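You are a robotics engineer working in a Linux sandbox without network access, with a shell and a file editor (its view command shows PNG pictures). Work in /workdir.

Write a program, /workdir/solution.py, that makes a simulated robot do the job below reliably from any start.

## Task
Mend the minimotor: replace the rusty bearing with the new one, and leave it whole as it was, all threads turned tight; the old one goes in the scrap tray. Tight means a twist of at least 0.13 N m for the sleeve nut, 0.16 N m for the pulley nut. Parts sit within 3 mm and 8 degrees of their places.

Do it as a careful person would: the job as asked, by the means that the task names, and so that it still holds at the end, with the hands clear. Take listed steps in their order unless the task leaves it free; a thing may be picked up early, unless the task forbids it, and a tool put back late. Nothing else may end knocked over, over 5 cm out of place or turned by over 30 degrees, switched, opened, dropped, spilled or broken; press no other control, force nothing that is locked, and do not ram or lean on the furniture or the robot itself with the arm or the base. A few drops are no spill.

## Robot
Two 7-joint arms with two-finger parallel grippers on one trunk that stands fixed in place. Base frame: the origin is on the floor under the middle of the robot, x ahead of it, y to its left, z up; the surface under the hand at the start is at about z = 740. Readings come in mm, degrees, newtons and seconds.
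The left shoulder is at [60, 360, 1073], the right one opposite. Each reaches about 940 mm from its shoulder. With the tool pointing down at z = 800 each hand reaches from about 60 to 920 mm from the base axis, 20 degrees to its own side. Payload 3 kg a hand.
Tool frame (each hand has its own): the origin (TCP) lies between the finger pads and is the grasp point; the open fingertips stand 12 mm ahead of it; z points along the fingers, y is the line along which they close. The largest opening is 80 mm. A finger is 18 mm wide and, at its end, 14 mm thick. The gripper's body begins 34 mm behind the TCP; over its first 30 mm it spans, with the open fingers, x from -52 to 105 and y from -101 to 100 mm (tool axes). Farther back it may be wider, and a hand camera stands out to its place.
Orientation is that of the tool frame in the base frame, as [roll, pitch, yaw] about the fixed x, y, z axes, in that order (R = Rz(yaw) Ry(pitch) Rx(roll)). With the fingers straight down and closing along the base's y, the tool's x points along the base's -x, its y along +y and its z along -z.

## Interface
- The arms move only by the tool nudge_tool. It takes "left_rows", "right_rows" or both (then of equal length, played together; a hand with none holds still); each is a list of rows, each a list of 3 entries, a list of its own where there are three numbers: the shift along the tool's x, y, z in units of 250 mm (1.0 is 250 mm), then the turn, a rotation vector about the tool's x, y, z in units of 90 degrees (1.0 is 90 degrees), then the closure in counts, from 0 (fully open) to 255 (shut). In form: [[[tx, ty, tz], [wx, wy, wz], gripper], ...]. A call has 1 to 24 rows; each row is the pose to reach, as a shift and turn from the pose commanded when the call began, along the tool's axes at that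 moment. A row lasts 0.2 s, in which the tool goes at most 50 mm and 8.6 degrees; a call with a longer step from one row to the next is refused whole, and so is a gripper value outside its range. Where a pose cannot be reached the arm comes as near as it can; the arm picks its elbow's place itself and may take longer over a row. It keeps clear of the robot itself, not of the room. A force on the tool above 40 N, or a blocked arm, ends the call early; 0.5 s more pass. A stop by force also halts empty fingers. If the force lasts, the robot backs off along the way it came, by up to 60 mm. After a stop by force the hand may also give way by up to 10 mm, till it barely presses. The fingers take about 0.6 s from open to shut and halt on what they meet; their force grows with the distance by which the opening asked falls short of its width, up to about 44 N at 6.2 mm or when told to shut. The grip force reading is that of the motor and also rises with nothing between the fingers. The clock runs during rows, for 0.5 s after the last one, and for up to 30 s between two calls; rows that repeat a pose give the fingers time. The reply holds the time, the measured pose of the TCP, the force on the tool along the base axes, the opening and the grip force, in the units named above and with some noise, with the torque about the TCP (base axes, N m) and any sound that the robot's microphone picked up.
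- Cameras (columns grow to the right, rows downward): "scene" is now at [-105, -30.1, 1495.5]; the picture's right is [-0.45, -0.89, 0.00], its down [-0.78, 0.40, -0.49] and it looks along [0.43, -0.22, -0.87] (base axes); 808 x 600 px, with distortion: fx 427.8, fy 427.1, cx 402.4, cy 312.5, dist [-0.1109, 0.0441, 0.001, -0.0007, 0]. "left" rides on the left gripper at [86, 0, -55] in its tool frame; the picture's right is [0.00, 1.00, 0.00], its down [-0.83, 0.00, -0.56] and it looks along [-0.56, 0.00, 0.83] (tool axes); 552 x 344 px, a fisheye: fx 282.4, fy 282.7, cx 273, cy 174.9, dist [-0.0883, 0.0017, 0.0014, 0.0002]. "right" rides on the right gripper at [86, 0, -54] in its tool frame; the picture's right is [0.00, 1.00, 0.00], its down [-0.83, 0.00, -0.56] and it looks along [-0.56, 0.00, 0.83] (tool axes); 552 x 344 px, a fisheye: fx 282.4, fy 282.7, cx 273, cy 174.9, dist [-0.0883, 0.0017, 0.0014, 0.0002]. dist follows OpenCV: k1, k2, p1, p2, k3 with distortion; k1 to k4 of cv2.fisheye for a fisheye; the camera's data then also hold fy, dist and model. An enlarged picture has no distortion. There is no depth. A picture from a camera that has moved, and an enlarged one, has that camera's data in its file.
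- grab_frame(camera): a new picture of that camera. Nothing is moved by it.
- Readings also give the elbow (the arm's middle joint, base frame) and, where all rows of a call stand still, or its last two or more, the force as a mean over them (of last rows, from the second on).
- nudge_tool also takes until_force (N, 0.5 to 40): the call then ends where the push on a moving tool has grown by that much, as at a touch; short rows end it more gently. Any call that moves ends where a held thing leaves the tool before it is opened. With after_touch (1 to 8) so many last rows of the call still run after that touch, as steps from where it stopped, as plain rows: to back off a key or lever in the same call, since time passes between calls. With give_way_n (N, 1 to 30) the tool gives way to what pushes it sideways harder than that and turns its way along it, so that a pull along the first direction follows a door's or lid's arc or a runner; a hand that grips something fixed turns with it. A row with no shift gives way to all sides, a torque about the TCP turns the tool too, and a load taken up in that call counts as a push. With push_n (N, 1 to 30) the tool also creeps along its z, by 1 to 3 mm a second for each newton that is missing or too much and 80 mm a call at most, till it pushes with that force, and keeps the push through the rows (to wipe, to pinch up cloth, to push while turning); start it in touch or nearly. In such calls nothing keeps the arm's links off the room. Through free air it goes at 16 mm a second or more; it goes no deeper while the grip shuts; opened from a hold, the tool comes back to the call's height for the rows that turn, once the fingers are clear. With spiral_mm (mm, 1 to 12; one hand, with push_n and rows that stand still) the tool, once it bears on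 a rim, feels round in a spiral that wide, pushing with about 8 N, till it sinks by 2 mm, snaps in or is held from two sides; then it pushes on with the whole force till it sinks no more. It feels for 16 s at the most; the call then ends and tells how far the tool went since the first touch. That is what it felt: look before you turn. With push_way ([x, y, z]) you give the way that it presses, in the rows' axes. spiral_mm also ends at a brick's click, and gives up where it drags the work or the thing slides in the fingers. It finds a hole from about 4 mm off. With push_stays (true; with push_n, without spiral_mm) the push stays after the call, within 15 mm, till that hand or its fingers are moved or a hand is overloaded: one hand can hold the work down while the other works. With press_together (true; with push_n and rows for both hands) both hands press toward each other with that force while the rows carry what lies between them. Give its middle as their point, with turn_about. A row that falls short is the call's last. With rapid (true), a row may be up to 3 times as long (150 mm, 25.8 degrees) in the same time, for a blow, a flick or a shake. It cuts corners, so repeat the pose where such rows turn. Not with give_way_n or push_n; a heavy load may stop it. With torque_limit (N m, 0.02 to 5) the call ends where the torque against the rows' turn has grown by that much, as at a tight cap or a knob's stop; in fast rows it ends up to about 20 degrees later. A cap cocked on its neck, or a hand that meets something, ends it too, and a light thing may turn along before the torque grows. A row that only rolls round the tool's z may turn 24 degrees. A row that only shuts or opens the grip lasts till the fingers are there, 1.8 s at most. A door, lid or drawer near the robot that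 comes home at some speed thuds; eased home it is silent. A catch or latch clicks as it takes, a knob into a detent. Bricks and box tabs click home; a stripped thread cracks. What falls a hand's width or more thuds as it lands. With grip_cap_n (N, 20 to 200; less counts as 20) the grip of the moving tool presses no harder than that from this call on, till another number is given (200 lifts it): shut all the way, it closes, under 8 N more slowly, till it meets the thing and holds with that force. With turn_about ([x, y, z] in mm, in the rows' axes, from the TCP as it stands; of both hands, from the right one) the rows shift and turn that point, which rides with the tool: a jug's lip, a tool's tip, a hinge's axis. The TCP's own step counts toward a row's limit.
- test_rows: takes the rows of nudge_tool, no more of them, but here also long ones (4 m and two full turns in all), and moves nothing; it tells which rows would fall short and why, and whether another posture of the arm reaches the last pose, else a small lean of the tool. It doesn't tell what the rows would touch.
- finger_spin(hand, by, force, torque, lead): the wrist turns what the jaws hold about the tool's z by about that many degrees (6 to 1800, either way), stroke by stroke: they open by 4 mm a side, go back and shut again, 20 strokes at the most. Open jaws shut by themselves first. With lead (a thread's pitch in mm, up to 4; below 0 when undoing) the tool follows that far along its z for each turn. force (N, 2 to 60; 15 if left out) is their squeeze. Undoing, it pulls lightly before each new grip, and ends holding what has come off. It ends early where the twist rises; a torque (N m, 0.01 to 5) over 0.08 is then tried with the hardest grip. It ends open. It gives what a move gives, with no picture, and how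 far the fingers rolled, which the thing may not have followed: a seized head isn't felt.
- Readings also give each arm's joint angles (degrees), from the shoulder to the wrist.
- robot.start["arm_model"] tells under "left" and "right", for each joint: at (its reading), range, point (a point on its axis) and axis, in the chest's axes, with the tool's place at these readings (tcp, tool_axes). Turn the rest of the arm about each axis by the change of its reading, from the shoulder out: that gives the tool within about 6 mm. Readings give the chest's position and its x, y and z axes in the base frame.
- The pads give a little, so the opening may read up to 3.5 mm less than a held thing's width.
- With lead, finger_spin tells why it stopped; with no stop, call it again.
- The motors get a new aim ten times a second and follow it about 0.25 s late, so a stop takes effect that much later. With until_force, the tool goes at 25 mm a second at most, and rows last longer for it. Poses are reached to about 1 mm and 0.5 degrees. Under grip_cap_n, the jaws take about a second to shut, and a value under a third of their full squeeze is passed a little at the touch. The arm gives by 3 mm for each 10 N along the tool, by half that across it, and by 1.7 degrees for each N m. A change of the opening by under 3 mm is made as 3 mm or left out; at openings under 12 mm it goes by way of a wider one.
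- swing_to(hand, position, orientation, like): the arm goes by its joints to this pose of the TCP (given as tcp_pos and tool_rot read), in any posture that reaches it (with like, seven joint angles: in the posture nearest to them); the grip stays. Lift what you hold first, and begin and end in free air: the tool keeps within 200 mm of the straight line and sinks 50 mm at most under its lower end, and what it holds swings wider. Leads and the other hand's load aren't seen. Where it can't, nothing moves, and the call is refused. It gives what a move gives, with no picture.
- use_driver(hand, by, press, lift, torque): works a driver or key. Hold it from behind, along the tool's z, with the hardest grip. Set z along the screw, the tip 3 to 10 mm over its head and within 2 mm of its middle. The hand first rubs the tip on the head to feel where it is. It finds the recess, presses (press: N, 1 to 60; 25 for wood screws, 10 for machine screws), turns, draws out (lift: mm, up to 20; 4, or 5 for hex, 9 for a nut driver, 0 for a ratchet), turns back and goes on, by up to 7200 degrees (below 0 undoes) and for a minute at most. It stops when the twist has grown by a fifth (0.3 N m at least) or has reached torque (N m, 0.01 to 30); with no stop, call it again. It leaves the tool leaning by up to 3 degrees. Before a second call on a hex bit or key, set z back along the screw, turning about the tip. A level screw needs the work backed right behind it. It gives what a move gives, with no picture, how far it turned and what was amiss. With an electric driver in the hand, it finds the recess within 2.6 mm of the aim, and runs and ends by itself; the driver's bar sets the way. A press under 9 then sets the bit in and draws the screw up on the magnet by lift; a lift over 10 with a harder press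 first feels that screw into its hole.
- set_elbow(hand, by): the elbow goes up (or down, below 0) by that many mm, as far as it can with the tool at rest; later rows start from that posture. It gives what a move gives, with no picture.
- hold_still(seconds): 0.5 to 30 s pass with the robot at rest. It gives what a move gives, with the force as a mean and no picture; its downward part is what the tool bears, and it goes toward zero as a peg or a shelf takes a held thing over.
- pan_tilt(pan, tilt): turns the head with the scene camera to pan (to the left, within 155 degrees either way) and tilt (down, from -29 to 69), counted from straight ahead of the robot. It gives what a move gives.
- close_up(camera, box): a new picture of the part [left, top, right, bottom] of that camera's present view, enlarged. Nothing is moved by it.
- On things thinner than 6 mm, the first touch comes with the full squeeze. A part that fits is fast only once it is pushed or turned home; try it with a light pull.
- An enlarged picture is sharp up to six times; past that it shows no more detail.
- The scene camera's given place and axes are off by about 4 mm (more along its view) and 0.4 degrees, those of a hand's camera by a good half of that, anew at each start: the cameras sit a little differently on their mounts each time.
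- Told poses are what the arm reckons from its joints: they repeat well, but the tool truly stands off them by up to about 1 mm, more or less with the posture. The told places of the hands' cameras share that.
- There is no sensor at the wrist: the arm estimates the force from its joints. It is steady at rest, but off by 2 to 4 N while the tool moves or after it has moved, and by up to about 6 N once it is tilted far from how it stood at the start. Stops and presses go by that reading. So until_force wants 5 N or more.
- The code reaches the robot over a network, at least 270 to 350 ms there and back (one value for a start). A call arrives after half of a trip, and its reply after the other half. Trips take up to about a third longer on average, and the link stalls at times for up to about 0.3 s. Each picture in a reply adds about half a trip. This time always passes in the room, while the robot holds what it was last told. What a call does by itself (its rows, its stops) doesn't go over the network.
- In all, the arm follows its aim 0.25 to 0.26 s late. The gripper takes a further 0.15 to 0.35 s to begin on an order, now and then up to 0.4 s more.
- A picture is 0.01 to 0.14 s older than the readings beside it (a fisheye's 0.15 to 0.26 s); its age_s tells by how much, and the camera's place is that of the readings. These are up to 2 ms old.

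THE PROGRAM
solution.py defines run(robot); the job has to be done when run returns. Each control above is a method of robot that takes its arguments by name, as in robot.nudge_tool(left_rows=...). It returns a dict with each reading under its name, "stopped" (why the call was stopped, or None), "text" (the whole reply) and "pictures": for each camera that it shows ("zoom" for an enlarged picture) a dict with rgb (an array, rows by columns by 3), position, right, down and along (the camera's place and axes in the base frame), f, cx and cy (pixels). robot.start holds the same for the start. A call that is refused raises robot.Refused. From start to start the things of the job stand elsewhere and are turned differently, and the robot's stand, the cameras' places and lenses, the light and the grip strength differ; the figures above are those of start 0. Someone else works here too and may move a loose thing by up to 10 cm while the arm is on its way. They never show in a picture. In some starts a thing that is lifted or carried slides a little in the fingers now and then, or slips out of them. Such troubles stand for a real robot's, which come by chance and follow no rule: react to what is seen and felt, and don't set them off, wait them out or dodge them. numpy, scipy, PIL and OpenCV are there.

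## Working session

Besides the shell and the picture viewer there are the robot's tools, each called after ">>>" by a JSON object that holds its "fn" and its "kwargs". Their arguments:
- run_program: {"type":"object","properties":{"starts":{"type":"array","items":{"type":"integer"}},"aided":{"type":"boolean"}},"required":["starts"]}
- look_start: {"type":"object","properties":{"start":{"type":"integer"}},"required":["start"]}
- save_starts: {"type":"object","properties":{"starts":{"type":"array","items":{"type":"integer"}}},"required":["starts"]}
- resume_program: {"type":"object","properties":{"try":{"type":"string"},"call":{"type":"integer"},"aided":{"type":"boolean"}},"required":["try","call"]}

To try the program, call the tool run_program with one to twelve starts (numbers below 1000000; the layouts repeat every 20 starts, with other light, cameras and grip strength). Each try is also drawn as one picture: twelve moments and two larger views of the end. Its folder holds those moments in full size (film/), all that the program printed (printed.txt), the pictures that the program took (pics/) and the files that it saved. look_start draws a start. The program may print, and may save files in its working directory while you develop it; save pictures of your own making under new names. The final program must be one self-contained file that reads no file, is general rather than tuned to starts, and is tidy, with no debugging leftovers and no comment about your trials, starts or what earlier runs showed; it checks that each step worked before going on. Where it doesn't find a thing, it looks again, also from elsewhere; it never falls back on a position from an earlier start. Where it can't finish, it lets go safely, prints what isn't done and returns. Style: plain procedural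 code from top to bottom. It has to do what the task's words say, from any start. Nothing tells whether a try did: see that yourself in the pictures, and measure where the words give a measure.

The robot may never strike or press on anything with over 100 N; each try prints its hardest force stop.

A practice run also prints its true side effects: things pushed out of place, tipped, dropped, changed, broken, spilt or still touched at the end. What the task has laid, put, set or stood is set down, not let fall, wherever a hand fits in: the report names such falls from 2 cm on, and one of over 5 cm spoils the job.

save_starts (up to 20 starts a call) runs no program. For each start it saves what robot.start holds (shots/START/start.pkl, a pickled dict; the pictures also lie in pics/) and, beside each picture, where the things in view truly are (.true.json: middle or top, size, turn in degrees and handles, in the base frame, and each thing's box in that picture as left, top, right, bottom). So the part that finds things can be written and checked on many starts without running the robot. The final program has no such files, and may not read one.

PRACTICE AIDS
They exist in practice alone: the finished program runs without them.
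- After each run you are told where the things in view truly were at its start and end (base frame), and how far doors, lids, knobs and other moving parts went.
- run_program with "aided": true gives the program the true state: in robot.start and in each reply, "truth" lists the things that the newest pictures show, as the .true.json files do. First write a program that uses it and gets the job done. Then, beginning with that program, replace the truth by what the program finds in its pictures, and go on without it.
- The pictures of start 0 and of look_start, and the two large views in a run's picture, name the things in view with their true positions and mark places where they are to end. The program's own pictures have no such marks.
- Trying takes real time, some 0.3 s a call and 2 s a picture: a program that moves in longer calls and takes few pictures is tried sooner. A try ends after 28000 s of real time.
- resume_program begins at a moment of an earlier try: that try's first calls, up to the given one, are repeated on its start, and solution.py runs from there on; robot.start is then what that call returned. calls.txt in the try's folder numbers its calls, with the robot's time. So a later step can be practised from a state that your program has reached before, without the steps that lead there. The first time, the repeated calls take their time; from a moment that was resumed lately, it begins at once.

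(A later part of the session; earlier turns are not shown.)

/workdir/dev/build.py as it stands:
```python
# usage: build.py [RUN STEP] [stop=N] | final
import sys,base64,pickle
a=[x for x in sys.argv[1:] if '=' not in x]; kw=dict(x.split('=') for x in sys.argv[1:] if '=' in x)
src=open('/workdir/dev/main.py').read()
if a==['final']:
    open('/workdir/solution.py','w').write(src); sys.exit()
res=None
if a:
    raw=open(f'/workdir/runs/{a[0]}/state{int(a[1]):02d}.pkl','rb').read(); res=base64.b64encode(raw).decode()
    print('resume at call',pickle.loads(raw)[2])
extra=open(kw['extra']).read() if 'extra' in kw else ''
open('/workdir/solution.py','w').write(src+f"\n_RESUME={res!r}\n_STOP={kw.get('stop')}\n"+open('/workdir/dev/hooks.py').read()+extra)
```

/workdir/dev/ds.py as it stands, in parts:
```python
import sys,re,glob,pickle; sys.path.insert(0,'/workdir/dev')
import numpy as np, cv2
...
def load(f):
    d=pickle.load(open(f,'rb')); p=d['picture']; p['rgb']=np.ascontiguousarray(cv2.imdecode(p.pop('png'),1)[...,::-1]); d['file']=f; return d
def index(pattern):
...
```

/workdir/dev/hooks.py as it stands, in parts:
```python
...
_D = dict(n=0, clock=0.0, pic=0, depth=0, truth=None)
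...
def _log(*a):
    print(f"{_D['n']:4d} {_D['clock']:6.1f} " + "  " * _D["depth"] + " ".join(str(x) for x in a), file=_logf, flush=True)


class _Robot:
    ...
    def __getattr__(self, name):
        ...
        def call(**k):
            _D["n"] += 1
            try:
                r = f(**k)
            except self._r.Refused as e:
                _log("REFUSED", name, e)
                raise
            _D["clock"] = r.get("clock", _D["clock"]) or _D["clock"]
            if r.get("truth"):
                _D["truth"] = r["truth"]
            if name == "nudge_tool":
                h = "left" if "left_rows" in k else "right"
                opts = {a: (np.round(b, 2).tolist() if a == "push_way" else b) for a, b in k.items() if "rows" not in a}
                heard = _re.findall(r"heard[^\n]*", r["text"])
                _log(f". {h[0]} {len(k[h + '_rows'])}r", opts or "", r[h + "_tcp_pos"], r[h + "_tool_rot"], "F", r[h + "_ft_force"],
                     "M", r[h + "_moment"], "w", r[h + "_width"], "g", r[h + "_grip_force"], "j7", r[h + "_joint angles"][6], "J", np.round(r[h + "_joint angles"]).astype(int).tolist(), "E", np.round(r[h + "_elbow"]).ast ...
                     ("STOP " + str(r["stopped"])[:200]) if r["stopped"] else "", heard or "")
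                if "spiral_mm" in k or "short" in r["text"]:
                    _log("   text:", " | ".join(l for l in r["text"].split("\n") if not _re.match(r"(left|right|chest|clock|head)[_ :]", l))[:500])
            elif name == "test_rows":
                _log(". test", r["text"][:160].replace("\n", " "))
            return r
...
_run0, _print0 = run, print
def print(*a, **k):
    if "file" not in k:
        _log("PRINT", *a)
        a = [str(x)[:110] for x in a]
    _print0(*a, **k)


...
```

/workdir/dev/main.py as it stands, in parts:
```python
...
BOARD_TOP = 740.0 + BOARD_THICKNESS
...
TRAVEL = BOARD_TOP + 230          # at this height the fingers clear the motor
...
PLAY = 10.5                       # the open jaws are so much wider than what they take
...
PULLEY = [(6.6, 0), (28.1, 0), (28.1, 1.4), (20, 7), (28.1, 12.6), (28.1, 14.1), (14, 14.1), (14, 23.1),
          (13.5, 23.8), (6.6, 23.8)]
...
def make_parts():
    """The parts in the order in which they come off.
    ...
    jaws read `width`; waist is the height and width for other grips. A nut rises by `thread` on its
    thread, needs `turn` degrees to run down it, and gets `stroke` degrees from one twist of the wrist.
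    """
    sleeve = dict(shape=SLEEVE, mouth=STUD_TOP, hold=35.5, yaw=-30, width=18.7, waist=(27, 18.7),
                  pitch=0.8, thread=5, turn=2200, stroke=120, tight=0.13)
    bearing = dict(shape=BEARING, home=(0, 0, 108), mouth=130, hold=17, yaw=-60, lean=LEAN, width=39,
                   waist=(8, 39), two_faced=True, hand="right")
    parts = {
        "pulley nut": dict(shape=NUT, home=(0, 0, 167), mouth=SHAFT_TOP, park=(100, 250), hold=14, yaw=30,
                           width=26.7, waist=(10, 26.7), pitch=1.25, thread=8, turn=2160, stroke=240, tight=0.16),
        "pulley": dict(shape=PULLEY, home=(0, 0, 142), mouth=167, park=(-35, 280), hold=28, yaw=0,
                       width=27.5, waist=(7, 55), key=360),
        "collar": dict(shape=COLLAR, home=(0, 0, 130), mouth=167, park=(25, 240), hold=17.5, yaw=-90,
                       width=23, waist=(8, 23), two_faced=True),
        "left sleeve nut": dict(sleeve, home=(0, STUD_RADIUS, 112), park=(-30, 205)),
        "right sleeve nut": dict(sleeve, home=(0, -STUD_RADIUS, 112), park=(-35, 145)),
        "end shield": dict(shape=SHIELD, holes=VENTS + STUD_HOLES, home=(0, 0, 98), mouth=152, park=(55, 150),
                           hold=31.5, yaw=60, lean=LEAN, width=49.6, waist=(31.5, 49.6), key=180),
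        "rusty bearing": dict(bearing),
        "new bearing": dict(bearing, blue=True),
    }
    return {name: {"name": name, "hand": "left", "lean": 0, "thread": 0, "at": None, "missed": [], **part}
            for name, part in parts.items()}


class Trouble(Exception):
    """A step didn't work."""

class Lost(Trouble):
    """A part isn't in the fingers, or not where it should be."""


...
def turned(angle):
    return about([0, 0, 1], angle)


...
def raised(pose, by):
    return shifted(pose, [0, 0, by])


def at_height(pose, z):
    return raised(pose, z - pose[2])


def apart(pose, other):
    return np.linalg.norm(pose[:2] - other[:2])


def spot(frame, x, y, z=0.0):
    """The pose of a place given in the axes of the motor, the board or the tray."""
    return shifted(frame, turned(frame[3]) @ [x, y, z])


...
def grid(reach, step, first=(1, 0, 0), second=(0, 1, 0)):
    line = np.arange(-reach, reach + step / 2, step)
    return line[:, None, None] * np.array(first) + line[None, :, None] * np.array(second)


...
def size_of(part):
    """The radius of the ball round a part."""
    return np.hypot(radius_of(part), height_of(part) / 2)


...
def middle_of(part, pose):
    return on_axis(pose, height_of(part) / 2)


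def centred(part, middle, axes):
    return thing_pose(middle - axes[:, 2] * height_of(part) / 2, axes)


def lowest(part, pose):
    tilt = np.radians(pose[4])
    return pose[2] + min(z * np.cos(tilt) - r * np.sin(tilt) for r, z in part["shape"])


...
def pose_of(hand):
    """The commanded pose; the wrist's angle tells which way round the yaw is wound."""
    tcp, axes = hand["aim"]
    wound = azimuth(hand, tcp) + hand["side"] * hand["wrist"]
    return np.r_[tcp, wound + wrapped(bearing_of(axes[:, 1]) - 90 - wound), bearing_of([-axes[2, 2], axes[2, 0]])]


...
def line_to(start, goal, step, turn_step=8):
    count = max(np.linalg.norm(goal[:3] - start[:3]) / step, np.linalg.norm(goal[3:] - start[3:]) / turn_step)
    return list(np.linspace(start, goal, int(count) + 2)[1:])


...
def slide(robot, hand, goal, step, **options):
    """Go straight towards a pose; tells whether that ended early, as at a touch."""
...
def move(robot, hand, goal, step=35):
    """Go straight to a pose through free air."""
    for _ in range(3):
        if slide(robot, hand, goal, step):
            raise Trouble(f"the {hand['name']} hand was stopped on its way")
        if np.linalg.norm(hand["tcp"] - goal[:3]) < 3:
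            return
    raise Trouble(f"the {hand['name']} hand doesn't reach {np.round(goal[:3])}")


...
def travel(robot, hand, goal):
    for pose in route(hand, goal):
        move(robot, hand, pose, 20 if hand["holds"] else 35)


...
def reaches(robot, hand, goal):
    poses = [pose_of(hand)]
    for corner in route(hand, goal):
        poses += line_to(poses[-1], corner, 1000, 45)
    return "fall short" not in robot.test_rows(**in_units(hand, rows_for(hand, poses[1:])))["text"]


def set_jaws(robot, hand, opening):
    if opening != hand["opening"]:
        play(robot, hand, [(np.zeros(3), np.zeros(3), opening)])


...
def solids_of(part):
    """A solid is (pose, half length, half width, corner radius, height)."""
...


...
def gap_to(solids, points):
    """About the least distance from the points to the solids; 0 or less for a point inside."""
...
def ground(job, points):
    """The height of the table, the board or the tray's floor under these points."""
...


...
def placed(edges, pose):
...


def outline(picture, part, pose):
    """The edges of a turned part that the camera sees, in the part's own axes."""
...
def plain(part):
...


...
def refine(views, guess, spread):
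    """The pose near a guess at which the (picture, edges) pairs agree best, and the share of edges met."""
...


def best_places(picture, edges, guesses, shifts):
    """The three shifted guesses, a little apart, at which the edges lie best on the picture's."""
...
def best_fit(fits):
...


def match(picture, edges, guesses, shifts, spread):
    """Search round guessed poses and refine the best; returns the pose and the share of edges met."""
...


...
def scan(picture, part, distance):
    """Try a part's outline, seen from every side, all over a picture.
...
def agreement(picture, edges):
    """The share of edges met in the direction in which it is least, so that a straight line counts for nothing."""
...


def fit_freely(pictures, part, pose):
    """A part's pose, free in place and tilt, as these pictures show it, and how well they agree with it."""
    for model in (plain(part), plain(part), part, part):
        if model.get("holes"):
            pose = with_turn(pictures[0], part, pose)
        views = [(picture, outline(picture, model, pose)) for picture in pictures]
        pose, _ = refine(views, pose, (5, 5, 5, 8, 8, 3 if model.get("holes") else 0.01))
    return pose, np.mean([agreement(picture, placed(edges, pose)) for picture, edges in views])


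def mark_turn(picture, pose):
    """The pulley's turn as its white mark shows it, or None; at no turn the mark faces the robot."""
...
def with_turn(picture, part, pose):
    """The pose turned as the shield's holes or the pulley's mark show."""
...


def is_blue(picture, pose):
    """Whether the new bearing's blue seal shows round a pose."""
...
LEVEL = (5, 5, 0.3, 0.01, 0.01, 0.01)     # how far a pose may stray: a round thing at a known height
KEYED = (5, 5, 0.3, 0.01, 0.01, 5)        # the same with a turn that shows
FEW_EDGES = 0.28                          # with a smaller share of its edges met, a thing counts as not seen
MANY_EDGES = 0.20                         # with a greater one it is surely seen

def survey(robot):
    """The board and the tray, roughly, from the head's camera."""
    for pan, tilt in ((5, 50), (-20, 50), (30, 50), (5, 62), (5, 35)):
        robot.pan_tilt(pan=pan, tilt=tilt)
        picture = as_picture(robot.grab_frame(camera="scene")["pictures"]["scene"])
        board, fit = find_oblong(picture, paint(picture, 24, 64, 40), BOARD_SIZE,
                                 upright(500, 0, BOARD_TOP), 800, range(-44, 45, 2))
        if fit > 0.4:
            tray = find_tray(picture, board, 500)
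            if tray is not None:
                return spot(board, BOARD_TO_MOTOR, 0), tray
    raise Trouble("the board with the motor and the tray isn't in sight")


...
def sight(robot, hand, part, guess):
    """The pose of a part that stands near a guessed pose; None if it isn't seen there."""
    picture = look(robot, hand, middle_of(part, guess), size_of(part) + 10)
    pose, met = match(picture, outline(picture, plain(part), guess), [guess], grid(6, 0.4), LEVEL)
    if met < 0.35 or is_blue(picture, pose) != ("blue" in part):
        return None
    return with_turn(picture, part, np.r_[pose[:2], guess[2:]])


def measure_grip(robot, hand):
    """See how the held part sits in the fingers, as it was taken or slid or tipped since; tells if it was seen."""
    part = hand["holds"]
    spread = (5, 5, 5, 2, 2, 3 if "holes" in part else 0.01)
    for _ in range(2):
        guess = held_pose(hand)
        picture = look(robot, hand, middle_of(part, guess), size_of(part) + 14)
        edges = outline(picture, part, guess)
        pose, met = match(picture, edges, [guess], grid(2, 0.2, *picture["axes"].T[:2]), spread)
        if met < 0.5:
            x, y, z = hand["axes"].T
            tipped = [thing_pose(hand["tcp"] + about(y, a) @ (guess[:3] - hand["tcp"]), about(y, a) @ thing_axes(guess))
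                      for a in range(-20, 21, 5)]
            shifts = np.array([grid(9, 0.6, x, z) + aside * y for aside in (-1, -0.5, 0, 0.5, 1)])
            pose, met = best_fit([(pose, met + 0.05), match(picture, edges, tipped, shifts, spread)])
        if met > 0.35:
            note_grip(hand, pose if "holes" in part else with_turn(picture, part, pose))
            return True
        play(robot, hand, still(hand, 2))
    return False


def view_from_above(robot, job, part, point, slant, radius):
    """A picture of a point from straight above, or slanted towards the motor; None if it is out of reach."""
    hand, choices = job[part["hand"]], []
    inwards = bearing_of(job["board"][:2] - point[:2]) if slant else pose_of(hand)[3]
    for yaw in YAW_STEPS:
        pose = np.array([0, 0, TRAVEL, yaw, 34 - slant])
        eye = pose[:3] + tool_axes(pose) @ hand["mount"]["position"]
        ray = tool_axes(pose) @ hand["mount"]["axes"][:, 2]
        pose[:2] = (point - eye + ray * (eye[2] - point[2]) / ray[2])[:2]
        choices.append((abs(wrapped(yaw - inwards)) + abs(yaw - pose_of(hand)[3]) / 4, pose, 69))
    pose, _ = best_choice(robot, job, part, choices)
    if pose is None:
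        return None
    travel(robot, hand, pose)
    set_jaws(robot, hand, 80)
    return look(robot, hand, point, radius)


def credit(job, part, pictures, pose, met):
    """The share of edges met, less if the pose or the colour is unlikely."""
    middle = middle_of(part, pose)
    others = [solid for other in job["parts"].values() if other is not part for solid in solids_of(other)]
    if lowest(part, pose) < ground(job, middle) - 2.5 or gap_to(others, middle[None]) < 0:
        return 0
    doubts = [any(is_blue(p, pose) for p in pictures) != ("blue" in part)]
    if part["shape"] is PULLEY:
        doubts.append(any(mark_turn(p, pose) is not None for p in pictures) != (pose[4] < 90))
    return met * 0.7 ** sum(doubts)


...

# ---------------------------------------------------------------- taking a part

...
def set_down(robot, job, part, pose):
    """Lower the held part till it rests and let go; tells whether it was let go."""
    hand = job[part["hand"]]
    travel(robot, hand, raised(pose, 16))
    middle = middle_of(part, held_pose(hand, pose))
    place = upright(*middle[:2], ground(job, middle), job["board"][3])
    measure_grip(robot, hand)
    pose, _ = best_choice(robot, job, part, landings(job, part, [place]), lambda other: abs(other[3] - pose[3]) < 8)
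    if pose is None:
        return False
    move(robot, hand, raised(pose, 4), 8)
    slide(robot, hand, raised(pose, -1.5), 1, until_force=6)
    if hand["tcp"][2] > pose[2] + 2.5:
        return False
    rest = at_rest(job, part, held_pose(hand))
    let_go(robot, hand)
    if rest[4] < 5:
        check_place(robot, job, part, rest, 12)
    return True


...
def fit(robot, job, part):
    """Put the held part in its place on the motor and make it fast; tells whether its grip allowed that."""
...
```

```bash
cd /workdir; cat > /tmp/t3.py <<'EOF'
import sys; sys.path.insert(0,'/workdir/dev')
from ds import *
from collections import defaultdict
S=defaultdict(list); parts=M.make_parts()
for f in sorted(glob.glob('/workdir/runs/029_*/m*.pkl')+glob.glob('/workdir/runs/028_*/m*.pkl')):
    d=pickle.load(open(f,'rb'))
    if d['who'] in('view','with_turn'): continue
    d=load(f); p=d['picture']; pose=d['pose']; edges=d['edges']
    if d['who']=='sight' and d['part']=='end shield':
        pose=M.with_turn(p,parts['end shield'],pose); edges=M.outline(p,parts['end shield'],pose)
    a=M.agreement(p,M.placed(edges,pose))
    S[d['who'],(d['part'] or '').replace('left ','').replace('right ','')].append((a,d['met'],f[14:-4]))
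for k,v in sorted(S.items()):
    v.sort(); a=np.array([x[0] for x in v]); m=np.array([x[1] for x in v])
    print(k,len(v),'agr',np.percentile(a,[0,10,50]),'met',np.percentile(m,[0,10,50]),[f'{x[2]} {x[0]:.2f}/{x[1]:.2f}' for x in v[:3] if x[0]<0.27])
EOF
python3 /tmp/t3.py
```

```text
('calibrate', '') 252 agr [0.36 0.56 0.67] met [0.4  0.6  0.72] []
('measure_grip', 'collar') 31 agr [0.26 0.39 0.53] met [0.65 0.69 0.72] ['028_start24/m027 0.26/0.69']
('measure_grip', 'end shield') 40 agr [0.15 0.39 0.43] met [0.18 0.45 0.49] ['029_start4/m067 0.15/0.18']
('measure_grip', 'new bearing') 19 agr [0.33 0.38 0.45] met [0.53 0.53 0.59] []
('measure_grip', 'pulley') 32 agr [0.19 0.36 0.49] met [0.58 0.6  0.64] ['028_start21/m078 0.19/0.67']
('measure_grip', 'pulley nut') 30 agr [0.3  0.48 0.57] met [0.72 0.75 0.78] []
('measure_grip', 'rusty bearing') 9 agr [0.04 0.05 0.06] met [0.65 0.66 0.69] ['028_start22/m046 0.04/0.70', '028_start21/m045 0.05/0.67', '028_start24/m045 0.05/0.65']
('measure_grip', 'sleeve nut') 62 agr [0.09 0.11 0.45] met [0.59 0.65 0.71] ['028_start18/m035 0.09/0.76', '028_start24/m065 0.09/0.67', '028_start24/m035 0.10/0.73']
('sight', 'collar') 52 agr [0.   0.27 0.51] met [0.   0.37 0.6 ] ['028_start19/m038 0.00/0.00', '028_start19/m039 0.00/0.01', '028_start19/m035 0.03/0.10']
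('sight', 'end shield') 77 agr [0.04 0.51 0.6 ] met [0.05 0.34 0.57] ['028_start18/m057 0.04/0.07', '028_start18/m056 0.05/0.13', '029_start14/m090 0.05/0.06']
('sight', 'new bearing') 31 agr [0.   0.39 0.6 ] met [0.01 0.45 0.66] ['028_start24/m048 0.00/0.01', '028_start24/m049 0.00/0.01']
('sight', 'pulley') 60 agr [0.04 0.41 0.6 ] met [0.07 0.47 0.64] ['028_start19/m029 0.04/0.07', '028_start19/m024 0.08/0.10', '028_start19/m025 0.11/0.13']
('sight', 'pulley nut') 55 agr [0.   0.51 0.69] met [0.04 0.57 0.77] ['028_start21/m083 0.00/0.04', '028_start21/m084 0.05/0.06', '028_start21/m086 0.21/0.24']
('sight', 'rusty bearing') 18 agr [0.42 0.44 0.5 ] met [0.46 0.48 0.57] []
('sight', 'sleeve nut') 90 agr [0.26 0.39 0.51] met [0.4  0.49 0.65] ['029_start2/m044 0.26/0.44']
('sight_motor', '') 62 agr [0.5  0.52 0.6 ] met [0.54 0.56 0.65] []
('sight_pin', '') 43 agr [0.08 0.3  0.39] met [0.3  0.44 0.59] ['028_start17/m036 0.08/0.30', '028_start24/m036 0.26/0.30', '028_start20/m036 0.26/0.51']
('sight_stud', '') 4 agr [0.33 0.33 0.37] met [0.56 0.58 0.63] []
```

```bash
cd /workdir; tail -32 runs/029_start1/log.txt | sed -E 's/ F \[[^]]*\] M \[[^]]*\]//' | cut -c1-330 | head -22; python3 dev/lg.py 029_start4 0 9999 0 | grep -E "40 N|over|m06[678]" | cut -c1-250
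```

```text
 258  524.8         match m062 with_turn met 0.63 pose [344.91  54.71 757.57 -57.32  78.35   0.17] off [-0.29 -1.07  0.   75.53  0.   -0.  ] cpu 0.0
 258  524.8            truth []
 258  524.8         SIGHTING s060 end shield credit 0.00 pose [344.91  54.71 757.57 -57.32  78.35   0.17] middle [360.58  54.76 760.8 ] cpu 2.8
 258  524.8         > view_from_above end shield [ 435.55 -166.47  757.  ] 0 132.66
 259  524.8           . test every row is in reach
 260  529.9           . l 10r  [474.9, -165.6, 987.0] [179.9, -33.9, 179.8] w 79.9 g 0.1 j7 60.0 J [13, 56, 54, 66, -14, 94, 60] E [326, 228, 1210]  
 261  529.9         < view_from_above 
 261  529.9         view m063 slant 0 rel [ -69.4 -210.2    0. ] [('end shield', [505.0, 44.0, 871.0], -90.0, [112.0, 112.0, 32.0])]
 261  529.9         > view_from_above end shield [ 430.39 -131.34  760.35] 28 82.66
 262  529.9           . test left hand would fall short: row 2 (row 2: the arm would meet the other arm; short by 51.0 mm and 27.0 degrees; no clear posture reaches the last pose from here;
 263  529.9           . test left hand would fall short: row 1 (row 1: the arm would meet the other arm; short by 59.0 mm and 21.0 degrees; no clear posture reaches the last pose from here;
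 264  529.9           . test left hand would fall short: row 1 (row 1: the arm would meet the other arm; short by 63.0 mm and 17.0 degrees; another posture of the arm reaches the last pose)
 265  529.9           . test left hand would fall short: row 1 (row 1: the arm would meet the other arm; short by 64.0 mm and 14.0 degrees; another posture of the arm reaches the last pose)
 266  529.9           . test left hand would fall short: row 1 (row 1: the arm would meet the other arm; short by 59.0 mm and 15.0 degrees; another posture of the arm reaches the last pose)
 267  529.9           . test left hand would fall short: row 1, 2, 3, 4, 5, 6 (row 1: the arm would meet the other arm; short by 4.0 mm and 20.0 degrees; no clear posture reaches the last p
 268  529.9           . test every row is in reach
 269  534.5           . l 7r  [414.5, -123.7, 987.0] [-180.0, -18.3, 163.2] w 79.9 g 0.0 j7 51.3 J [0, 39, 62, 98, -22, 77, 51] E [288, 285, 1294]  
 269  534.5              text: 
 270  535.5           . l 4r  [414.3, -123.9, 986.9] [180.0, -18.4, 163.3] w 79.9 g 0.1 j7 51.3 J [1, 39, 62, 98, -22, 77, 51] E [288, 285, 1294]  
 270  535.5              text: 
 271  536.4           . l 4r  [414.4, -123.9, 987.0] [180.0, -18.4, 163.3] w 79.9 g 0.1 j7 51.3 J [1, 39, 62, 98, -22, 77, 51] E [288, 285, 1294]  
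 271  536.4              text: 
71 164.1 . l 1r [554.4 444.5 769.3] [-179.9 -0.2 -149.7] F [-2.4 -1.3 1.2] M [0.02] w 37.5 g 0.1 STOP r1 the force on the tool passed its limit at 40 N (the readings are from after the stop)
313 631.3 text: the right tool went since the first touch: [-0.2 -0.4 -19.7] | stops so far: 1 the hardest at 40 N | r3 it sank and bears again or is held from two sides
335 670.1 m066 measure_grip met 0.45 pose [453.82 196.01 952.78 -0.77 0.67 163.42] off [-0.18 0.39 -0.04 -0.1 0.28 29.05]
337 672.7 m067 measure_grip met 0.18 pose [455.42 193.93 924.82 -0.51 0.53 98.68] off [1.19 0.23 -0.66 0.36 0.3 -19.26]
337 672.7 m068 measure_grip met 0.52 pose [454.13 193.61 919.31 -3.23 0.27 134.51] off [-0.1 -0.09 -6.17 -2.36 0.04 16.57]
497 1027.0 text: the left tool went since the first touch: [-0.2 -0.3 0.0] | stops so far: 1 the hardest at 40 N | r3 it sank and bears again or is held from two sides
```

```bash
cd /workdir; python3 - <<'EOF'
s=open('dev/main.py').read()
def rep(a,b):
    global s
    assert s.count(a)==1,(a,s.count(a))
    s=s.replace(a,b)
rep('''    pose, met = match(picture, outline(picture, plain(part), guess), [guess], grid(6, 0.4), LEVEL)
    if met < 0.35 or is_blue(picture, pose) != ("blue" in part):
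        return None
    return with_turn(picture, part, np.r_[pose[:2], guess[2:]])
''','''    pose, _ = match(picture, outline(picture, plain(part), guess), [guess], grid(6, 0.4), LEVEL)
    pose = with_turn(picture, part, np.r_[pose[:2], guess[2:]])
    _, met = refine([(picture, outline(picture, part, pose))], pose, LEVEL)
    return pose if met > SEEN_NEAR and is_blue(picture, pose) == ("blue" in part) else None
''')
old=s[s.index('FEW_EDGES = 0.28'):s.index('def survey(')]
rep(old,'''SEEN, SEEN_NEAR = 0.28, 0.35               # with a smaller share of its edges met, a thing isn't there
LIKELY, SURE = 0.2, 0.3                   # the same for the agreement with a thing that may lie anyhow


''')
rep('''        if met > 0.35:
            note_grip''','''        if met > SEEN_NEAR:
            note_grip''')
old=s[s.index('def credit('):s.index('# ---------------------------------------------------------------- taking a part')]
rep(old,'''def credit(job, part, pictures, pose, agreed):
    """The pictures' agreement with a pose; less if the colours are wrong, and none if it is in the ground."""
    if lowest(part, pose) < ground(job, middle_of(part, pose)) - 2.5:
        return 0
    doubts = [any(is_blue(p, pose) for p in pictures) != ("blue" in part)]
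    if part["shape"] is PULLEY:
        doubts.append(any(mark_turn(p, pose) is not None for p in pictures) != (pose[4] < 90))
    return agreed * 0.5 ** sum(doubts)


def settled(job, part, pose):
    """A pose that is nearly upright, and perhaps nearly on the ground, made exactly so."""
    if pose[4] > 5:
        return pose
    pose = centred(part, middle_of(part, pose), turned(pose[3]))
    floor = ground(job, pose[:3])
    return at_height(pose, floor) if pose[2] < floor + 2.5 else pose


def sightings(robot, job, part, point):
    """What may be the part in the patch round a point, each seen from two sides, as (pose, credit)."""
    first = view_from_above(robot, job, part, point, 0, 75 + size_of(part))
    if first is None:
        return
    others = [solid for other in job["parts"].values() if other is not part for solid in solids_of(other)]
    places = [[fit_freely([first], part, pose) for pose in poses]
              for poses in scan(first, part, np.linalg.norm(point - first["position"]))]
    for fits in sorted(places, key=lambda fits: -best_fit(fits)[1]):
        pose, agreed = best_fit(fits)
        if agreed < LIKELY:
            return
        second = view_from_above(robot, job, part, middle_of(part, pose), 28, size_of(part) + 25)
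        if second is None:
            continue
        both = []
        for pose, _ in fits:
            depths = np.arange(-0.12, 0.12, 0.001)[:, None] * (middle_of(part, pose) - first["position"])
            both += [fit_freely([first, second], part, place)
                     for place in best_places(second, outline(second, plain(part), pose), [pose], depths)]
        if gap_to(others, middle_of(part, best_fit(both)[0])[None]) > 0:
            pose, agreed = best_fit((fit[0], credit(job, part, [first, second], *fit)) for fit in both)
            yield settled(job, part, with_turn(first, part, with_turn(second, part, pose))), agreed


def search(robot, job, part):
    """Look for a part that may lie anyhow: under the hand, then patch by patch, the nearest first."""
    hand, board = job[part["hand"]], job["board"]
    here = at_height(hand["tcp"], BOARD_TOP)
    patches = [spot(board, x, y)[:3] for x in (-210, -70, 70, 190) for y in range(-350, 351, 140)]
    patches += [spot(board, 0, 0, z)[:3] for z in (125, 150, 175)] + [here] * bool(apart(here, board) > 70)
    part["at"], best = None, (None, LIKELY)
    for point in sorted(patches, key=lambda point: apart(point, here)):
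        for sighting in sightings(robot, job, part, point):
            best = best_fit([best, sighting])
            if best[1] > SURE:
                return best[0]
    if best[0] is None:
        raise Trouble(f"the {part['name']} isn't to be found")
    return best[0]


''')
s=s.replace('FEW_EDGES','SEEN')
rep('''        poses += line_to(poses[-1], corner, 1000, 45)
''','''        poses += list(np.linspace(poses[-1], corner, 9)[1:])
''')
rep('''    travel(robot, hand, pose)
    set_jaws(robot, hand, 80)
''','''    try:
        travel(robot, hand, pose)
    except OutOfReach:
        return None
    set_jaws(robot, hand, 80)
''')
rep('''    raise Trouble(f"the {hand['name']} hand doesn't reach''','''    raise OutOfReach(f"the {hand['name']} hand doesn't reach''')
rep('''class Lost(Trouble):''','''class OutOfReach(Trouble):
    """The arm fell short of a pose."""


class Lost(Trouble):''')
rep('slide(robot, hand, raised(pose, -1.5), 1, until_force=6)','slide(robot, hand, raised(pose, -0.5), 1, until_force=6)')
rep('park=(100, 250), hold=14,','park=(100, 250), hold=15,')
open('dev/main.py','w').write(s)
h=open('dev/hooks.py').read()
h=h.replace('''if not _re.match(r"(left|right|chest|clock|head)[_ :]", l))''','''if "short" in l or not _re.match(r"(left|right|chest|clock|head)[_ :]", l))''')
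open('dev/hooks.py','w').write(h)
EOF
grep -n "MANY_EDGES" dev/main.py; python3 dev/sv.py '029_start[12]*' 'shield|sleeve' | cut -c1-200 | head -30
```

```text
029_start1/m035 end shield in 0 z125  unseen [] 5.7s
029_start1/m039 end shield in 0 z150  unseen [] 3.0s
029_start1/m043 end shield in 0 z175 f 0.13 e101.7 t84 unseen ['56'] 6.1s
029_start1/m047 end shield in 99 z0  unseen ['226'] 3.1s
029_start1/m051 end shield in 99 z0  unseen [] 3.1s
029_start1/m052 end shield in 99 z0  unseen [] 3.0s
029_start1/m053 end shield in 99 z0  unseen ['187'] 3.1s
029_start1/m054 end shield in 203 z0  unseen [] 3.0s
029_start1/m055 end shield in 202 z0  unseen [] 3.1s
029_start1/m056 end shield in 221 z0  unseen [] 3.0s
029_start1/m063 end shield in 222 z0  unseen ['220'] 3.1s
029_start14/m040 end shield in 2 z125  unseen ['186', '152'] 5.9s
029_start14/m044 end shield in 2 z150  unseen ['145'] 2.9s
029_start14/m045 end shield in 2 z175  unseen [] 2.8s
029_start14/m052 end shield in 98 z0  unseen ['185', '192'] 3.1s
029_start14/m053 end shield in 100 z0 f 0.00 e191.3 t167 unseen [] 5.9s
029_start14/m057 end shield in 98 z0  unseen [] 3.0s
029_start14/m058 end shield in 100 z0  unseen [] 3.0s
029_start14/m062 end shield in 201 z0  unseen [] 3.0s
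029_start14/m063 end shield in 203 z0  unseen ['257'] 3.0s
029_start14/m064 end shield in 221 z0  unseen [] 2.9s
029_start14/m068 end shield in 220 z0  unseen [] 3.0s
029_start14/m069 end shield in 222 z0 f 0.00 e179.0 t162 unseen [] 5.8s
029_start14/m076 end shield in 220 z0  unseen [] 3.0s
029_start14/m077 end shield in 223 z0  unseen [] 3.0s
029_start14/m078 end shield in 223 z0  unseen [] 2.9s
029_start14/m079 end shield in 282 z0  unseen [] 3.0s
029_start14/m080 end shield in 296 z0  unseen [] 3.0s
029_start14/m081 end shield in 298 z0  unseen ['324', '326'] 3.1s
029_start14/m085 end shield in 356 z0  unseen ['301'] 3.2s
```

```bash
cd /workdir; python3 - <<'EOF'
s=open('dev/main.py').read()
def rep(a,b):
    global s
    assert s.count(a)==1,(a,s.count(a))
    s=s.replace(a,b)
rep('''        if gap_to(others, middle_of(part, best_fit(both)[0])[None]) > 0:''','''        if "holes" in part or gap_to(others, middle_of(part, best_fit(both)[0])[None]) > 0:''')
open('dev/main.py','w').write(s)
EOF
cat > dev/x_drop.py <<'EOF'

# ---- drop lab: the jaws open at a random row of a carry, once a part; the program has to recover
import random as _rnd
_A = dict(left=None, budget=0)
_play1, _take1, _handle1, _run1 = play, take, handle, run
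_CHANCE = dict(_LAB)


def play(robot, hand, rows, **o):
    if _A["left"] is not None and hand["holds"] and not o:
        if _A["left"] < len(rows):
            i = _A["left"]
            rows = rows[:i] + [(s, t, hand["gauge"] + PLAY) for s, t, _ in rows[i:]]
            _A["left"] = None
            _A["budget"] -= 1
            _log("FORCED DROP", hand["holds"]["name"], "at", hand["aim"][0] + hand["aim"][1] @ rows[i][0] - _A["job"]["board"][:3])
        else:
            _A["left"] -= len(rows)
    return _play1(robot, hand, rows, **o)


def take(robot, job, part):
    _A["left"], _A["job"] = None, job
    _take1(robot, job, part)
    if _A["budget"] > 0:
        _A["left"] = _rnd.randrange(1, 26)


def handle(robot, job, part, deliver):
    key = part["name"].split()[-1] if "sleeve" not in part["name"] else "sleeve"
    _A["budget"] = int(_rnd.random() < _CHANCE.get(key, 0))
    n, t = _D["n"], _D["clock"]
    try:
        _handle1(robot, job, part, deliver)
        _log("OUTCOME ok", part["name"], deliver.__name__, f"{_D['clock'] - t:.0f}s")
    except Trouble as e:
        _log("OUTCOME FAIL", part["name"], deliver.__name__, "from call", n, e)
        _print0("FAIL", part["name"], str(e)[:70])
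        _A["left"] = None
        if key == "shield" or _A.get("building"):
            raise
        hand = job[part["hand"]]
        if hand["holds"]:
            raise
        move(robot, hand, at_height(pose_of(hand), TRAVEL))
    _A["left"] = None
    _A["building"] = _A.get("building") or "blue" in part


def run(robot):
    _rnd.seed(int(abs(robot.start["left_tcp_pos"][0]) * 1000 + robot.start["pictures"]["scene"]["f"] * 1000) + _SEED)
    _run1(robot)


def print(*a, **k):
    if "file" in k:
        return _print0(*a, **k)
    _log("PRINT", *a)
    if "again" not in a[0][-8:]:
        _print0(a[0][:90])
EOF
python3 - <<'EOF'
s=open('/workdir/dev/build.py').read()
s=s.replace('''_STOP={kw.get('stop')}\\n"''','''_STOP={kw.get('stop')}\\n_SEED={kw.get('seed',0)}\\n_LAB=dict({kw.get('lab','').replace(':','=')})\\n"''')
open('/workdir/dev/build.py','w').write(s)
EOF
python3 dev/sv.py '029_start1' 'shield' | cut -c1-200 | head -2;  python3 dev/build.py extra=dev/x_drop.py lab=nut:1,pulley:1,collar:1,sleeve:1,bearing:1,shield:0 && python3 -c "import solution" && rm -f log.txt
```

```text
029_start1/m035 end shield in 0 z125 T 0.51 e1.7 t0 unseen [] 6.8s
029_start1/m039 end shield in 0 z150  unseen [] 3.6s
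```

>>> {"fn": "run_program", "kwargs": {"starts": [0,3,5,6,7,8,9,10], "aided": true}}

```text
start 0: the program ran to its end; ended at 1089 s after 604 calls; force stops 0; side effects: none; picture: runs/030_start0/film.png
truly, at the start (base frame, mm): end shield middle [455.0, -5.0, 871.0], turned -90.0 degrees; drive pulley middle [455.0, -5.0, 911.0], turned -90.0 degrees; new bearing middle [338.0, -190.0, 763.0], turned 171.0 degrees; sleeve nut middle [455.0, 40.0, 885.0], turned -90.0 degrees; sleeve nut middle [455.0, -50.0, 885.0], turned -90.0 degrees; pulley nut middle [455.0, -5.0, 931.0], turned -90.0 degrees; rebuild scrap top [450.0, -260.0, 761.0], turned -90.0 degrees; minimotor leaflet middle [742.0, -201.0, 873.0], turned -96.0 degrees; minimotor body middle [467.0, -5.0, 846.0], turned -90.0 degrees; scrap tray middle [450.0, -260.0, 768.0], turned -90.0 degrees; bearing kit board middle [445.0, -5.0, 763.0], turned -90.0 degrees
truly, at the end (base frame, mm): end shield middle [454.0, -5.0, 871.0], turned -89.0 degrees; shaft collar middle [481.0, 237.0, 763.0], turned -96.0 degrees; drive pulley middle [392.0, 212.0, 769.0], turned -92.0 degrees; new bearing middle [454.0, -5.0, 871.0], turned 176.0 degrees; sleeve nut middle [425.0, 202.0, 773.0], turned -120.0 degrees; sleeve nut middle [413.0, -117.0, 766.0], turned 28.0 degrees; pulley nut middle [555.0, 246.0, 764.0], turned 135.0 degrees; rusty bearing middle [447.0, -259.0, 767.0], turned -132.0 degrees; rebuild scrap top [450.0, -260.0, 761.0], turned -90.0 degrees; scrap tray middle [450.0, -260.0, 768.0], turned -90.0 degrees; crumpled work shirt middle [679.0, 482.0, 786.0], its own corners (two of the hem, then the upper outer ends) [[636.0, 383.0, 742.0], [655.0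, 415.0, 741.0], [719.0, 385.0, 771.0], [705.0, 386.0, 744.0]], the middle of its top edge [700.0, 540.0, 819.0], 13% lying open; minimotor leaflet middle [742.0, -201.0, 873.0], turned -96.0 degrees
FAIL right sleeve nut there is no room for the hand at the right sleeve nut
Stopped: there is no room for the hand at the right sleeve nut. Not done: put back the rig
calls 604 clock 1089.0

start 3: the program ran to its end; ended at 909 s after 482 calls; force stops 0; side effects: none; picture: runs/030_start3/film.png
truly, at the start (base frame, mm): end shield middle [455.0, 95.0, 871.0], turned -90.0 degrees; drive pulley middle [455.0, 95.0, 911.0], turned -90.0 degrees; new bearing middle [331.0, -99.0, 763.0], turned 125.0 degrees; sleeve nut middle [455.0, 140.0, 885.0], turned -90.0 degrees; sleeve nut middle [455.0, 50.0, 885.0], turned -90.0 degrees; pulley nut middle [455.0, 95.0, 931.0], turned -90.0 degrees; rebuild scrap top [448.0, -103.0, 761.0], turned -1.0 degrees; scrap tray middle [448.0, -103.0, 768.0], turned -1.0 degrees; minimotor body middle [467.0, 95.0, 846.0], turned -90.0 degrees; minimotor leaflet middle [749.0, -3.0, 873.0], turned -82.0 degrees
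truly, at the end (base frame, mm): end shield middle [510.0, 244.0, 773.0], turned -90.0 degrees; shaft collar middle [480.0, 336.0, 763.0], turned -93.0 degrees; drive pulley middle [420.0, 375.0, 769.0], turned -90.0 degrees; new bearing middle [331.0, -99.0, 763.0], turned 125.0 degrees; sleeve nut middle [414.0, 283.0, 766.0], turned -4.0 degrees; sleeve nut middle [420.0, 240.0, 773.0], turned 43.0 degrees; pulley nut middle [555.0, 344.0, 764.0], turned -69.0 degrees; rusty bearing middle [457.0, -128.0, 767.0], turned 157.0 degrees; rebuild scrap top [456.0, -111.0, 761.0], turned 1.0 degrees; scrap tray middle [456.0, -111.0, 768.0], turned 1.0 degrees; crumpled work shirt middle [679.0, 582.0, 786.0], its own corners (two of the hem, then the upper outer ends) [[636.0, 483.0, 742.0], [655.0, 515.0, 741.0], [719.0, 485.0, 771.0], [705.0, 486.0, 744.0]], the middle of its top edge [700.0, 640.0, 819.0], 13% lying open
FAIL left sleeve nut there is no room for the hand at the left sleeve nut
FAIL rusty bearing the right hand doesn't reach [ 459. -133.  782.]
Stopped: the right hand doesn't reach [ 459. -133.  782.]. Not done: scrap the rusty beari
calls 482 clock 908.4

start 5: the program ran to its end; ended at 1082 s after 600 calls; force stops 0; side effects: none; picture: runs/030_start5/film.png
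truly, at the start (base frame, mm): end shield middle [555.0, 95.0, 871.0], turned -90.0 degrees; drive pulley middle [555.0, 95.0, 911.0], turned -90.0 degrees; new bearing middle [444.0, -114.0, 763.0], turned -145.0 degrees; sleeve nut middle [555.0, 140.0, 885.0], turned -90.0 degrees; sleeve nut middle [555.0, 50.0, 885.0], turned -90.0 degrees; pulley nut middle [555.0, 95.0, 931.0], turned -90.0 degrees; rebuild scrap top [563.0, -103.0, 761.0], turned -179.0 degrees; scrap tray middle [563.0, -103.0, 768.0], turned -179.0 degrees; minimotor body middle [567.0, 95.0, 846.0], turned -90.0 degrees
truly, at the end (base frame, mm): end shield middle [555.0, 96.0, 871.0], turned -90.0 degrees; shaft collar middle [581.0, 336.0, 763.0], turned -88.0 degrees; drive pulley middle [519.0, 376.0, 769.0], turned -90.0 degrees; new bearing middle [555.0, 96.0, 871.0], turned 80.0 degrees; sleeve nut middle [525.0, 300.0, 773.0], turned 45.0 degrees; sleeve nut middle [560.0, -30.0, 775.0], turned -38.0 degrees; pulley nut middle [655.0, 346.0, 764.0], turned 156.0 degrees; rusty bearing middle [556.0, -105.0, 767.0], turned 165.0 degrees; rebuild scrap top [563.0, -103.0, 761.0], turned -179.0 degrees; scrap tray middle [563.0, -103.0, 768.0], turned -179.0 degrees
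FAIL right sleeve nut there is no room for the hand at the right sleeve nut
Stopped: there is no room for the hand at the right sleeve nut. Not done: put back the rig
calls 600 clock 1082.0

start 6: the program ran to its end; ended at 947 s after 491 calls; force stops 0; side effects: none; picture: runs/030_start6/film.png
truly, at the start (base frame, mm): end shield middle [555.0, 145.0, 871.0], turned -90.0 degrees; drive pulley middle [555.0, 145.0, 911.0], turned -90.0 degrees; new bearing middle [564.0, 16.0, 763.0], turned -102.0 degrees; sleeve nut middle [555.0, 190.0, 885.0], turned -90.0 degrees; sleeve nut middle [555.0, 100.0, 885.0], turned -90.0 degrees; pulley nut middle [555.0, 145.0, 931.0], turned -90.0 degrees; rebuild scrap top [444.0, -21.0, 761.0], turned -33.0 degrees; minimotor body middle [567.0, 145.0, 846.0], turned -90.0 degrees
truly, at the end (base frame, mm): end shield middle [555.0, 145.0, 871.0], turned -90.0 degrees; shaft collar middle [580.0, 386.0, 763.0], turned -91.0 degrees; drive pulley middle [520.0, 425.0, 769.0], turned -90.0 degrees; new bearing middle [564.0, 16.0, 763.0], turned -102.0 degrees; sleeve nut middle [555.0, 190.0, 890.0], turned 45.0 degrees; sleeve nut middle [534.0, 218.0, 773.0], turned 38.0 degrees; pulley nut middle [654.0, 395.0, 764.0], turned 153.0 degrees; rusty bearing middle [555.0, 145.0, 871.0], turned -90.0 degrees; rebuild scrap top [444.0, -21.0, 761.0], turned -33.0 degrees; scrap tray middle [444.0, -21.0, 768.0], turned -33.0 degrees
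FAIL left sleeve nut there is no room for the hand at the left sleeve nut
FAIL right sleeve nut there is no room for the hand at the right sleeve nut
FAIL end shield the end shield got away again and again
Stopped: the end shield got away again and again. Not done: take off the end shield, look 
calls 491 clock 946.6

start 7: the program ran to its end; ended at 2219 s after 1231 calls; force stops 0; side effects: rebuild worn was dropped, not set down; picture: runs/030_start7/film.png
truly, at the start (base frame, mm): end shield middle [455.0, 145.0, 871.0], turned -90.0 degrees; drive pulley middle [455.0, 145.0, 911.0], turned -90.0 degrees; new bearing middle [430.0, -5.0, 763.0], turned 45.0 degrees; sleeve nut middle [455.0, 190.0, 885.0], turned -90.0 degrees; sleeve nut middle [455.0, 100.0, 885.0], turned -90.0 degrees; pulley nut middle [455.0, 145.0, 931.0], turned -90.0 degrees; rebuild scrap top [450.0, -110.0, 761.0], turned -90.0 degrees; minimotor leaflet middle [743.0, 28.0, 873.0], turned -97.0 degrees; minimotor body middle [467.0, 145.0, 846.0], turned -90.0 degrees; scrap tray middle [450.0, -110.0, 768.0], turned -90.0 degrees; bearing kit board middle [445.0, 145.0, 763.0], turned -90.0 degrees
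truly, at the end (base frame, mm): end shield middle [454.0, 146.0, 871.0], turned -85.0 degrees; drive pulley middle [454.0, 147.0, 911.0], turned -87.0 degrees; new bearing middle [454.0, 146.0, 871.0], turned 155.0 degrees; sleeve nut middle [451.0, 191.0, 885.0], turned -5.0 degrees; sleeve nut middle [458.0, 102.0, 885.0], turned 9.0 degrees; pulley nut middle [454.0, 146.0, 931.0], turned -73.0 degrees; rusty bearing middle [449.0, -110.0, 767.0], turned 0.0 degrees; rebuild scrap top [449.0, -111.0, 761.0], turned -91.0 degrees; scrap tray middle [449.0, -111.0, 768.0], turned -91.0 degrees; crumpled work shirt middle [679.0, 632.0, 786.0], its own corners (two of the hem, then the upper outer ends) [[636.0, 533.0, 742.0], [655.0, 565.0, 741.0], [719.0, 535.0, 771.0], [705.0, 536.0, 744.0]], the middle of its top edge [700.0, 690.0, 819.0], 13% lying open
calls 1231 clock 2219.2

start 8: the program ran to its end; ended at 1443 s after 874 calls; force stops 0; side effects: none; picture: runs/030_start8/film.png
truly, at the start (base frame, mm): end shield middle [455.0, -5.0, 871.0], turned -90.0 degrees; drive pulley middle [455.0, -5.0, 911.0], turned -90.0 degrees; new bearing middle [335.0, -152.0, 763.0], turned 48.0 degrees; sleeve nut middle [455.0, 40.0, 885.0], turned -90.0 degrees; sleeve nut middle [455.0, -50.0, 885.0], turned -90.0 degrees; pulley nut middle [455.0, -5.0, 931.0], turned -90.0 degrees; rebuild scrap top [509.0, -148.0, 761.0], turned 21.0 degrees; scrap tray middle [509.0, -148.0, 768.0], turned 21.0 degrees; minimotor body middle [467.0, -5.0, 846.0], turned -90.0 degrees; minimotor leaflet middle [753.0, -177.0, 873.0], turned -89.0 degrees; bearing kit board middle [445.0, -5.0, 763.0], turned -90.0 degrees
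truly, at the end (base frame, mm): end shield middle [455.0, -6.0, 871.0], turned -89.0 degrees; shaft collar middle [481.0, 237.0, 763.0], turned -90.0 degrees; drive pulley middle [420.0, 276.0, 769.0], turned -90.0 degrees; new bearing middle [455.0, -6.0, 871.0], turned 44.0 degrees; sleeve nut middle [425.0, 202.0, 773.0], turned 39.0 degrees; sleeve nut middle [420.0, 70.0, 766.0], turned 51.0 degrees; pulley nut middle [556.0, 245.0, 764.0], turned 150.0 degrees; rusty bearing middle [511.0, -147.0, 767.0], turned -44.0 degrees; rebuild scrap top [509.0, -148.0, 761.0], turned 21.0 degrees; scrap tray middle [509.0, -148.0, 768.0], turned 21.0 degrees; crumpled work shirt middle [679.0, 482.0, 786.0], its own corners (two of the hem, then the upper outer ends) [[636.0, 384.0, 742.0], [654.0, 415.0, 741.0], [718.0, 385.0, 771.0], [704.0, 386.0, 744.0]], the middle of its top edge [700.0, 540.0, 819.0], 13% lying open
FAIL right sleeve nut the right sleeve nut isn't where it is seen from afar
FAIL right sleeve nut there is no room for the hand at the right sleeve nut
Stopped: there is no room for the hand at the right sleeve nut. Not done: put back the rig
calls 874 clock 1443.2

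start 9: the program did not end by itself; ended at 23103 s after 21192 calls; force stops 0; side effects: rebuild top on the floor; rebuild bearing was dropped, not set down; rebuild pulley was dropped, not set down; rebuild top was dropped, not set down; rebuild worn was dropped, not set down; picture: runs/030_start9/film.png
truly, at the start (base frame, mm): end shield middle [505.0, 195.0, 871.0], turned -90.0 degrees; drive pulley middle [505.0, 195.0, 911.0], turned -90.0 degrees; new bearing middle [411.0, 71.0, 763.0], turned 95.0 degrees; sleeve nut middle [505.0, 240.0, 885.0], turned -90.0 degrees; sleeve nut middle [505.0, 150.0, 885.0], turned -90.0 degrees; pulley nut middle [505.0, 195.0, 931.0], turned -90.0 degrees; rebuild scrap top [500.0, -60.0, 761.0], turned -90.0 degrees; minimotor body middle [517.0, 195.0, 846.0], turned -90.0 degrees
truly, at the end (base frame, mm): end shield middle [505.0, 194.0, 871.0], turned -89.0 degrees; drive pulley middle [505.0, 194.0, 911.0], turned -89.0 degrees; new bearing middle [505.0, 194.0, 871.0], turned 92.0 degrees; sleeve nut middle [505.0, 239.0, 885.0], turned -5.0 degrees; sleeve nut middle [505.0, 149.0, 885.0], turned 42.0 degrees; pulley nut middle [197.0, 1411.0, 14.0], turned 102.0 degrees; rusty bearing middle [496.0, -60.0, 767.0], turned -161.0 degrees; rebuild scrap top [500.0, -60.0, 761.0], turned -90.0 degrees; scrap tray middle [500.0, -60.0, 768.0], turned -90.0 degrees
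FAIL pulley nut there is no room for the hand at the pulley nut
Stopped: there is no room for the hand at the pulley nut. Not done: put back the pulley nu

start 10: the program ran to its end; ended at 1131 s after 639 calls; force stops 0; side effects: none; picture: runs/030_start10/film.png
truly, at the start (base frame, mm): end shield middle [455.0, 195.0, 871.0], turned -90.0 degrees; drive pulley middle [455.0, 195.0, 911.0], turned -90.0 degrees; new bearing middle [473.0, 41.0, 763.0], turned 45.0 degrees; sleeve nut middle [455.0, 240.0, 885.0], turned -90.0 degrees; sleeve nut middle [455.0, 150.0, 885.0], turned -90.0 degrees; pulley nut middle [455.0, 195.0, 931.0], turned -90.0 degrees; rebuild scrap top [450.0, -60.0, 761.0], turned -90.0 degrees; minimotor body middle [467.0, 195.0, 846.0], turned -90.0 degrees; scrap tray middle [450.0, -60.0, 768.0], turned -90.0 degrees; bearing kit board middle [445.0, 195.0, 763.0], turned -90.0 degrees; minimotor leaflet middle [763.0, 98.0, 873.0], turned -101.0 degrees
truly, at the end (base frame, mm): end shield middle [509.0, 345.0, 773.0], turned -90.0 degrees; shaft collar middle [479.0, 436.0, 763.0], turned -90.0 degrees; drive pulley middle [419.0, 474.0, 769.0], turned -90.0 degrees; new bearing middle [456.0, 194.0, 873.0], turned 20.0 degrees; sleeve nut middle [424.0, 401.0, 773.0], turned 45.0 degrees; sleeve nut middle [509.0, 301.0, 787.0], turned 26.0 degrees; pulley nut middle [554.0, 445.0, 764.0], turned 135.0 degrees; rusty bearing middle [441.0, 165.0, 861.0], turned -64.0 degrees; rebuild scrap top [450.0, -60.0, 761.0], turned -90.0 degrees; scrap tray middle [450.0, -60.0, 768.0], turned -90.0 degrees; crumpled work shirt middle [678.0, 682.0, 786.0], its own corners (two of the hem, then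 the upper outer ends) [[636.0, 584.0, 742.0], [654.0, 615.0, 741.0], [718.0, 585.0, 771.0], [704.0, 586.0, 744.0]], the middle of its top edge [700.0, 740.0, 819.0], 13% lying open
FAIL right sleeve nut there is no room for the hand at the right sleeve nut
FAIL rusty bearing the right hand was stopped on its way
FAIL new bearing the new bearing doesn't snap home
Stopped: the new bearing doesn't snap home. Not done: press on the new bearing, look at th
calls 639 clock 1130.4
```

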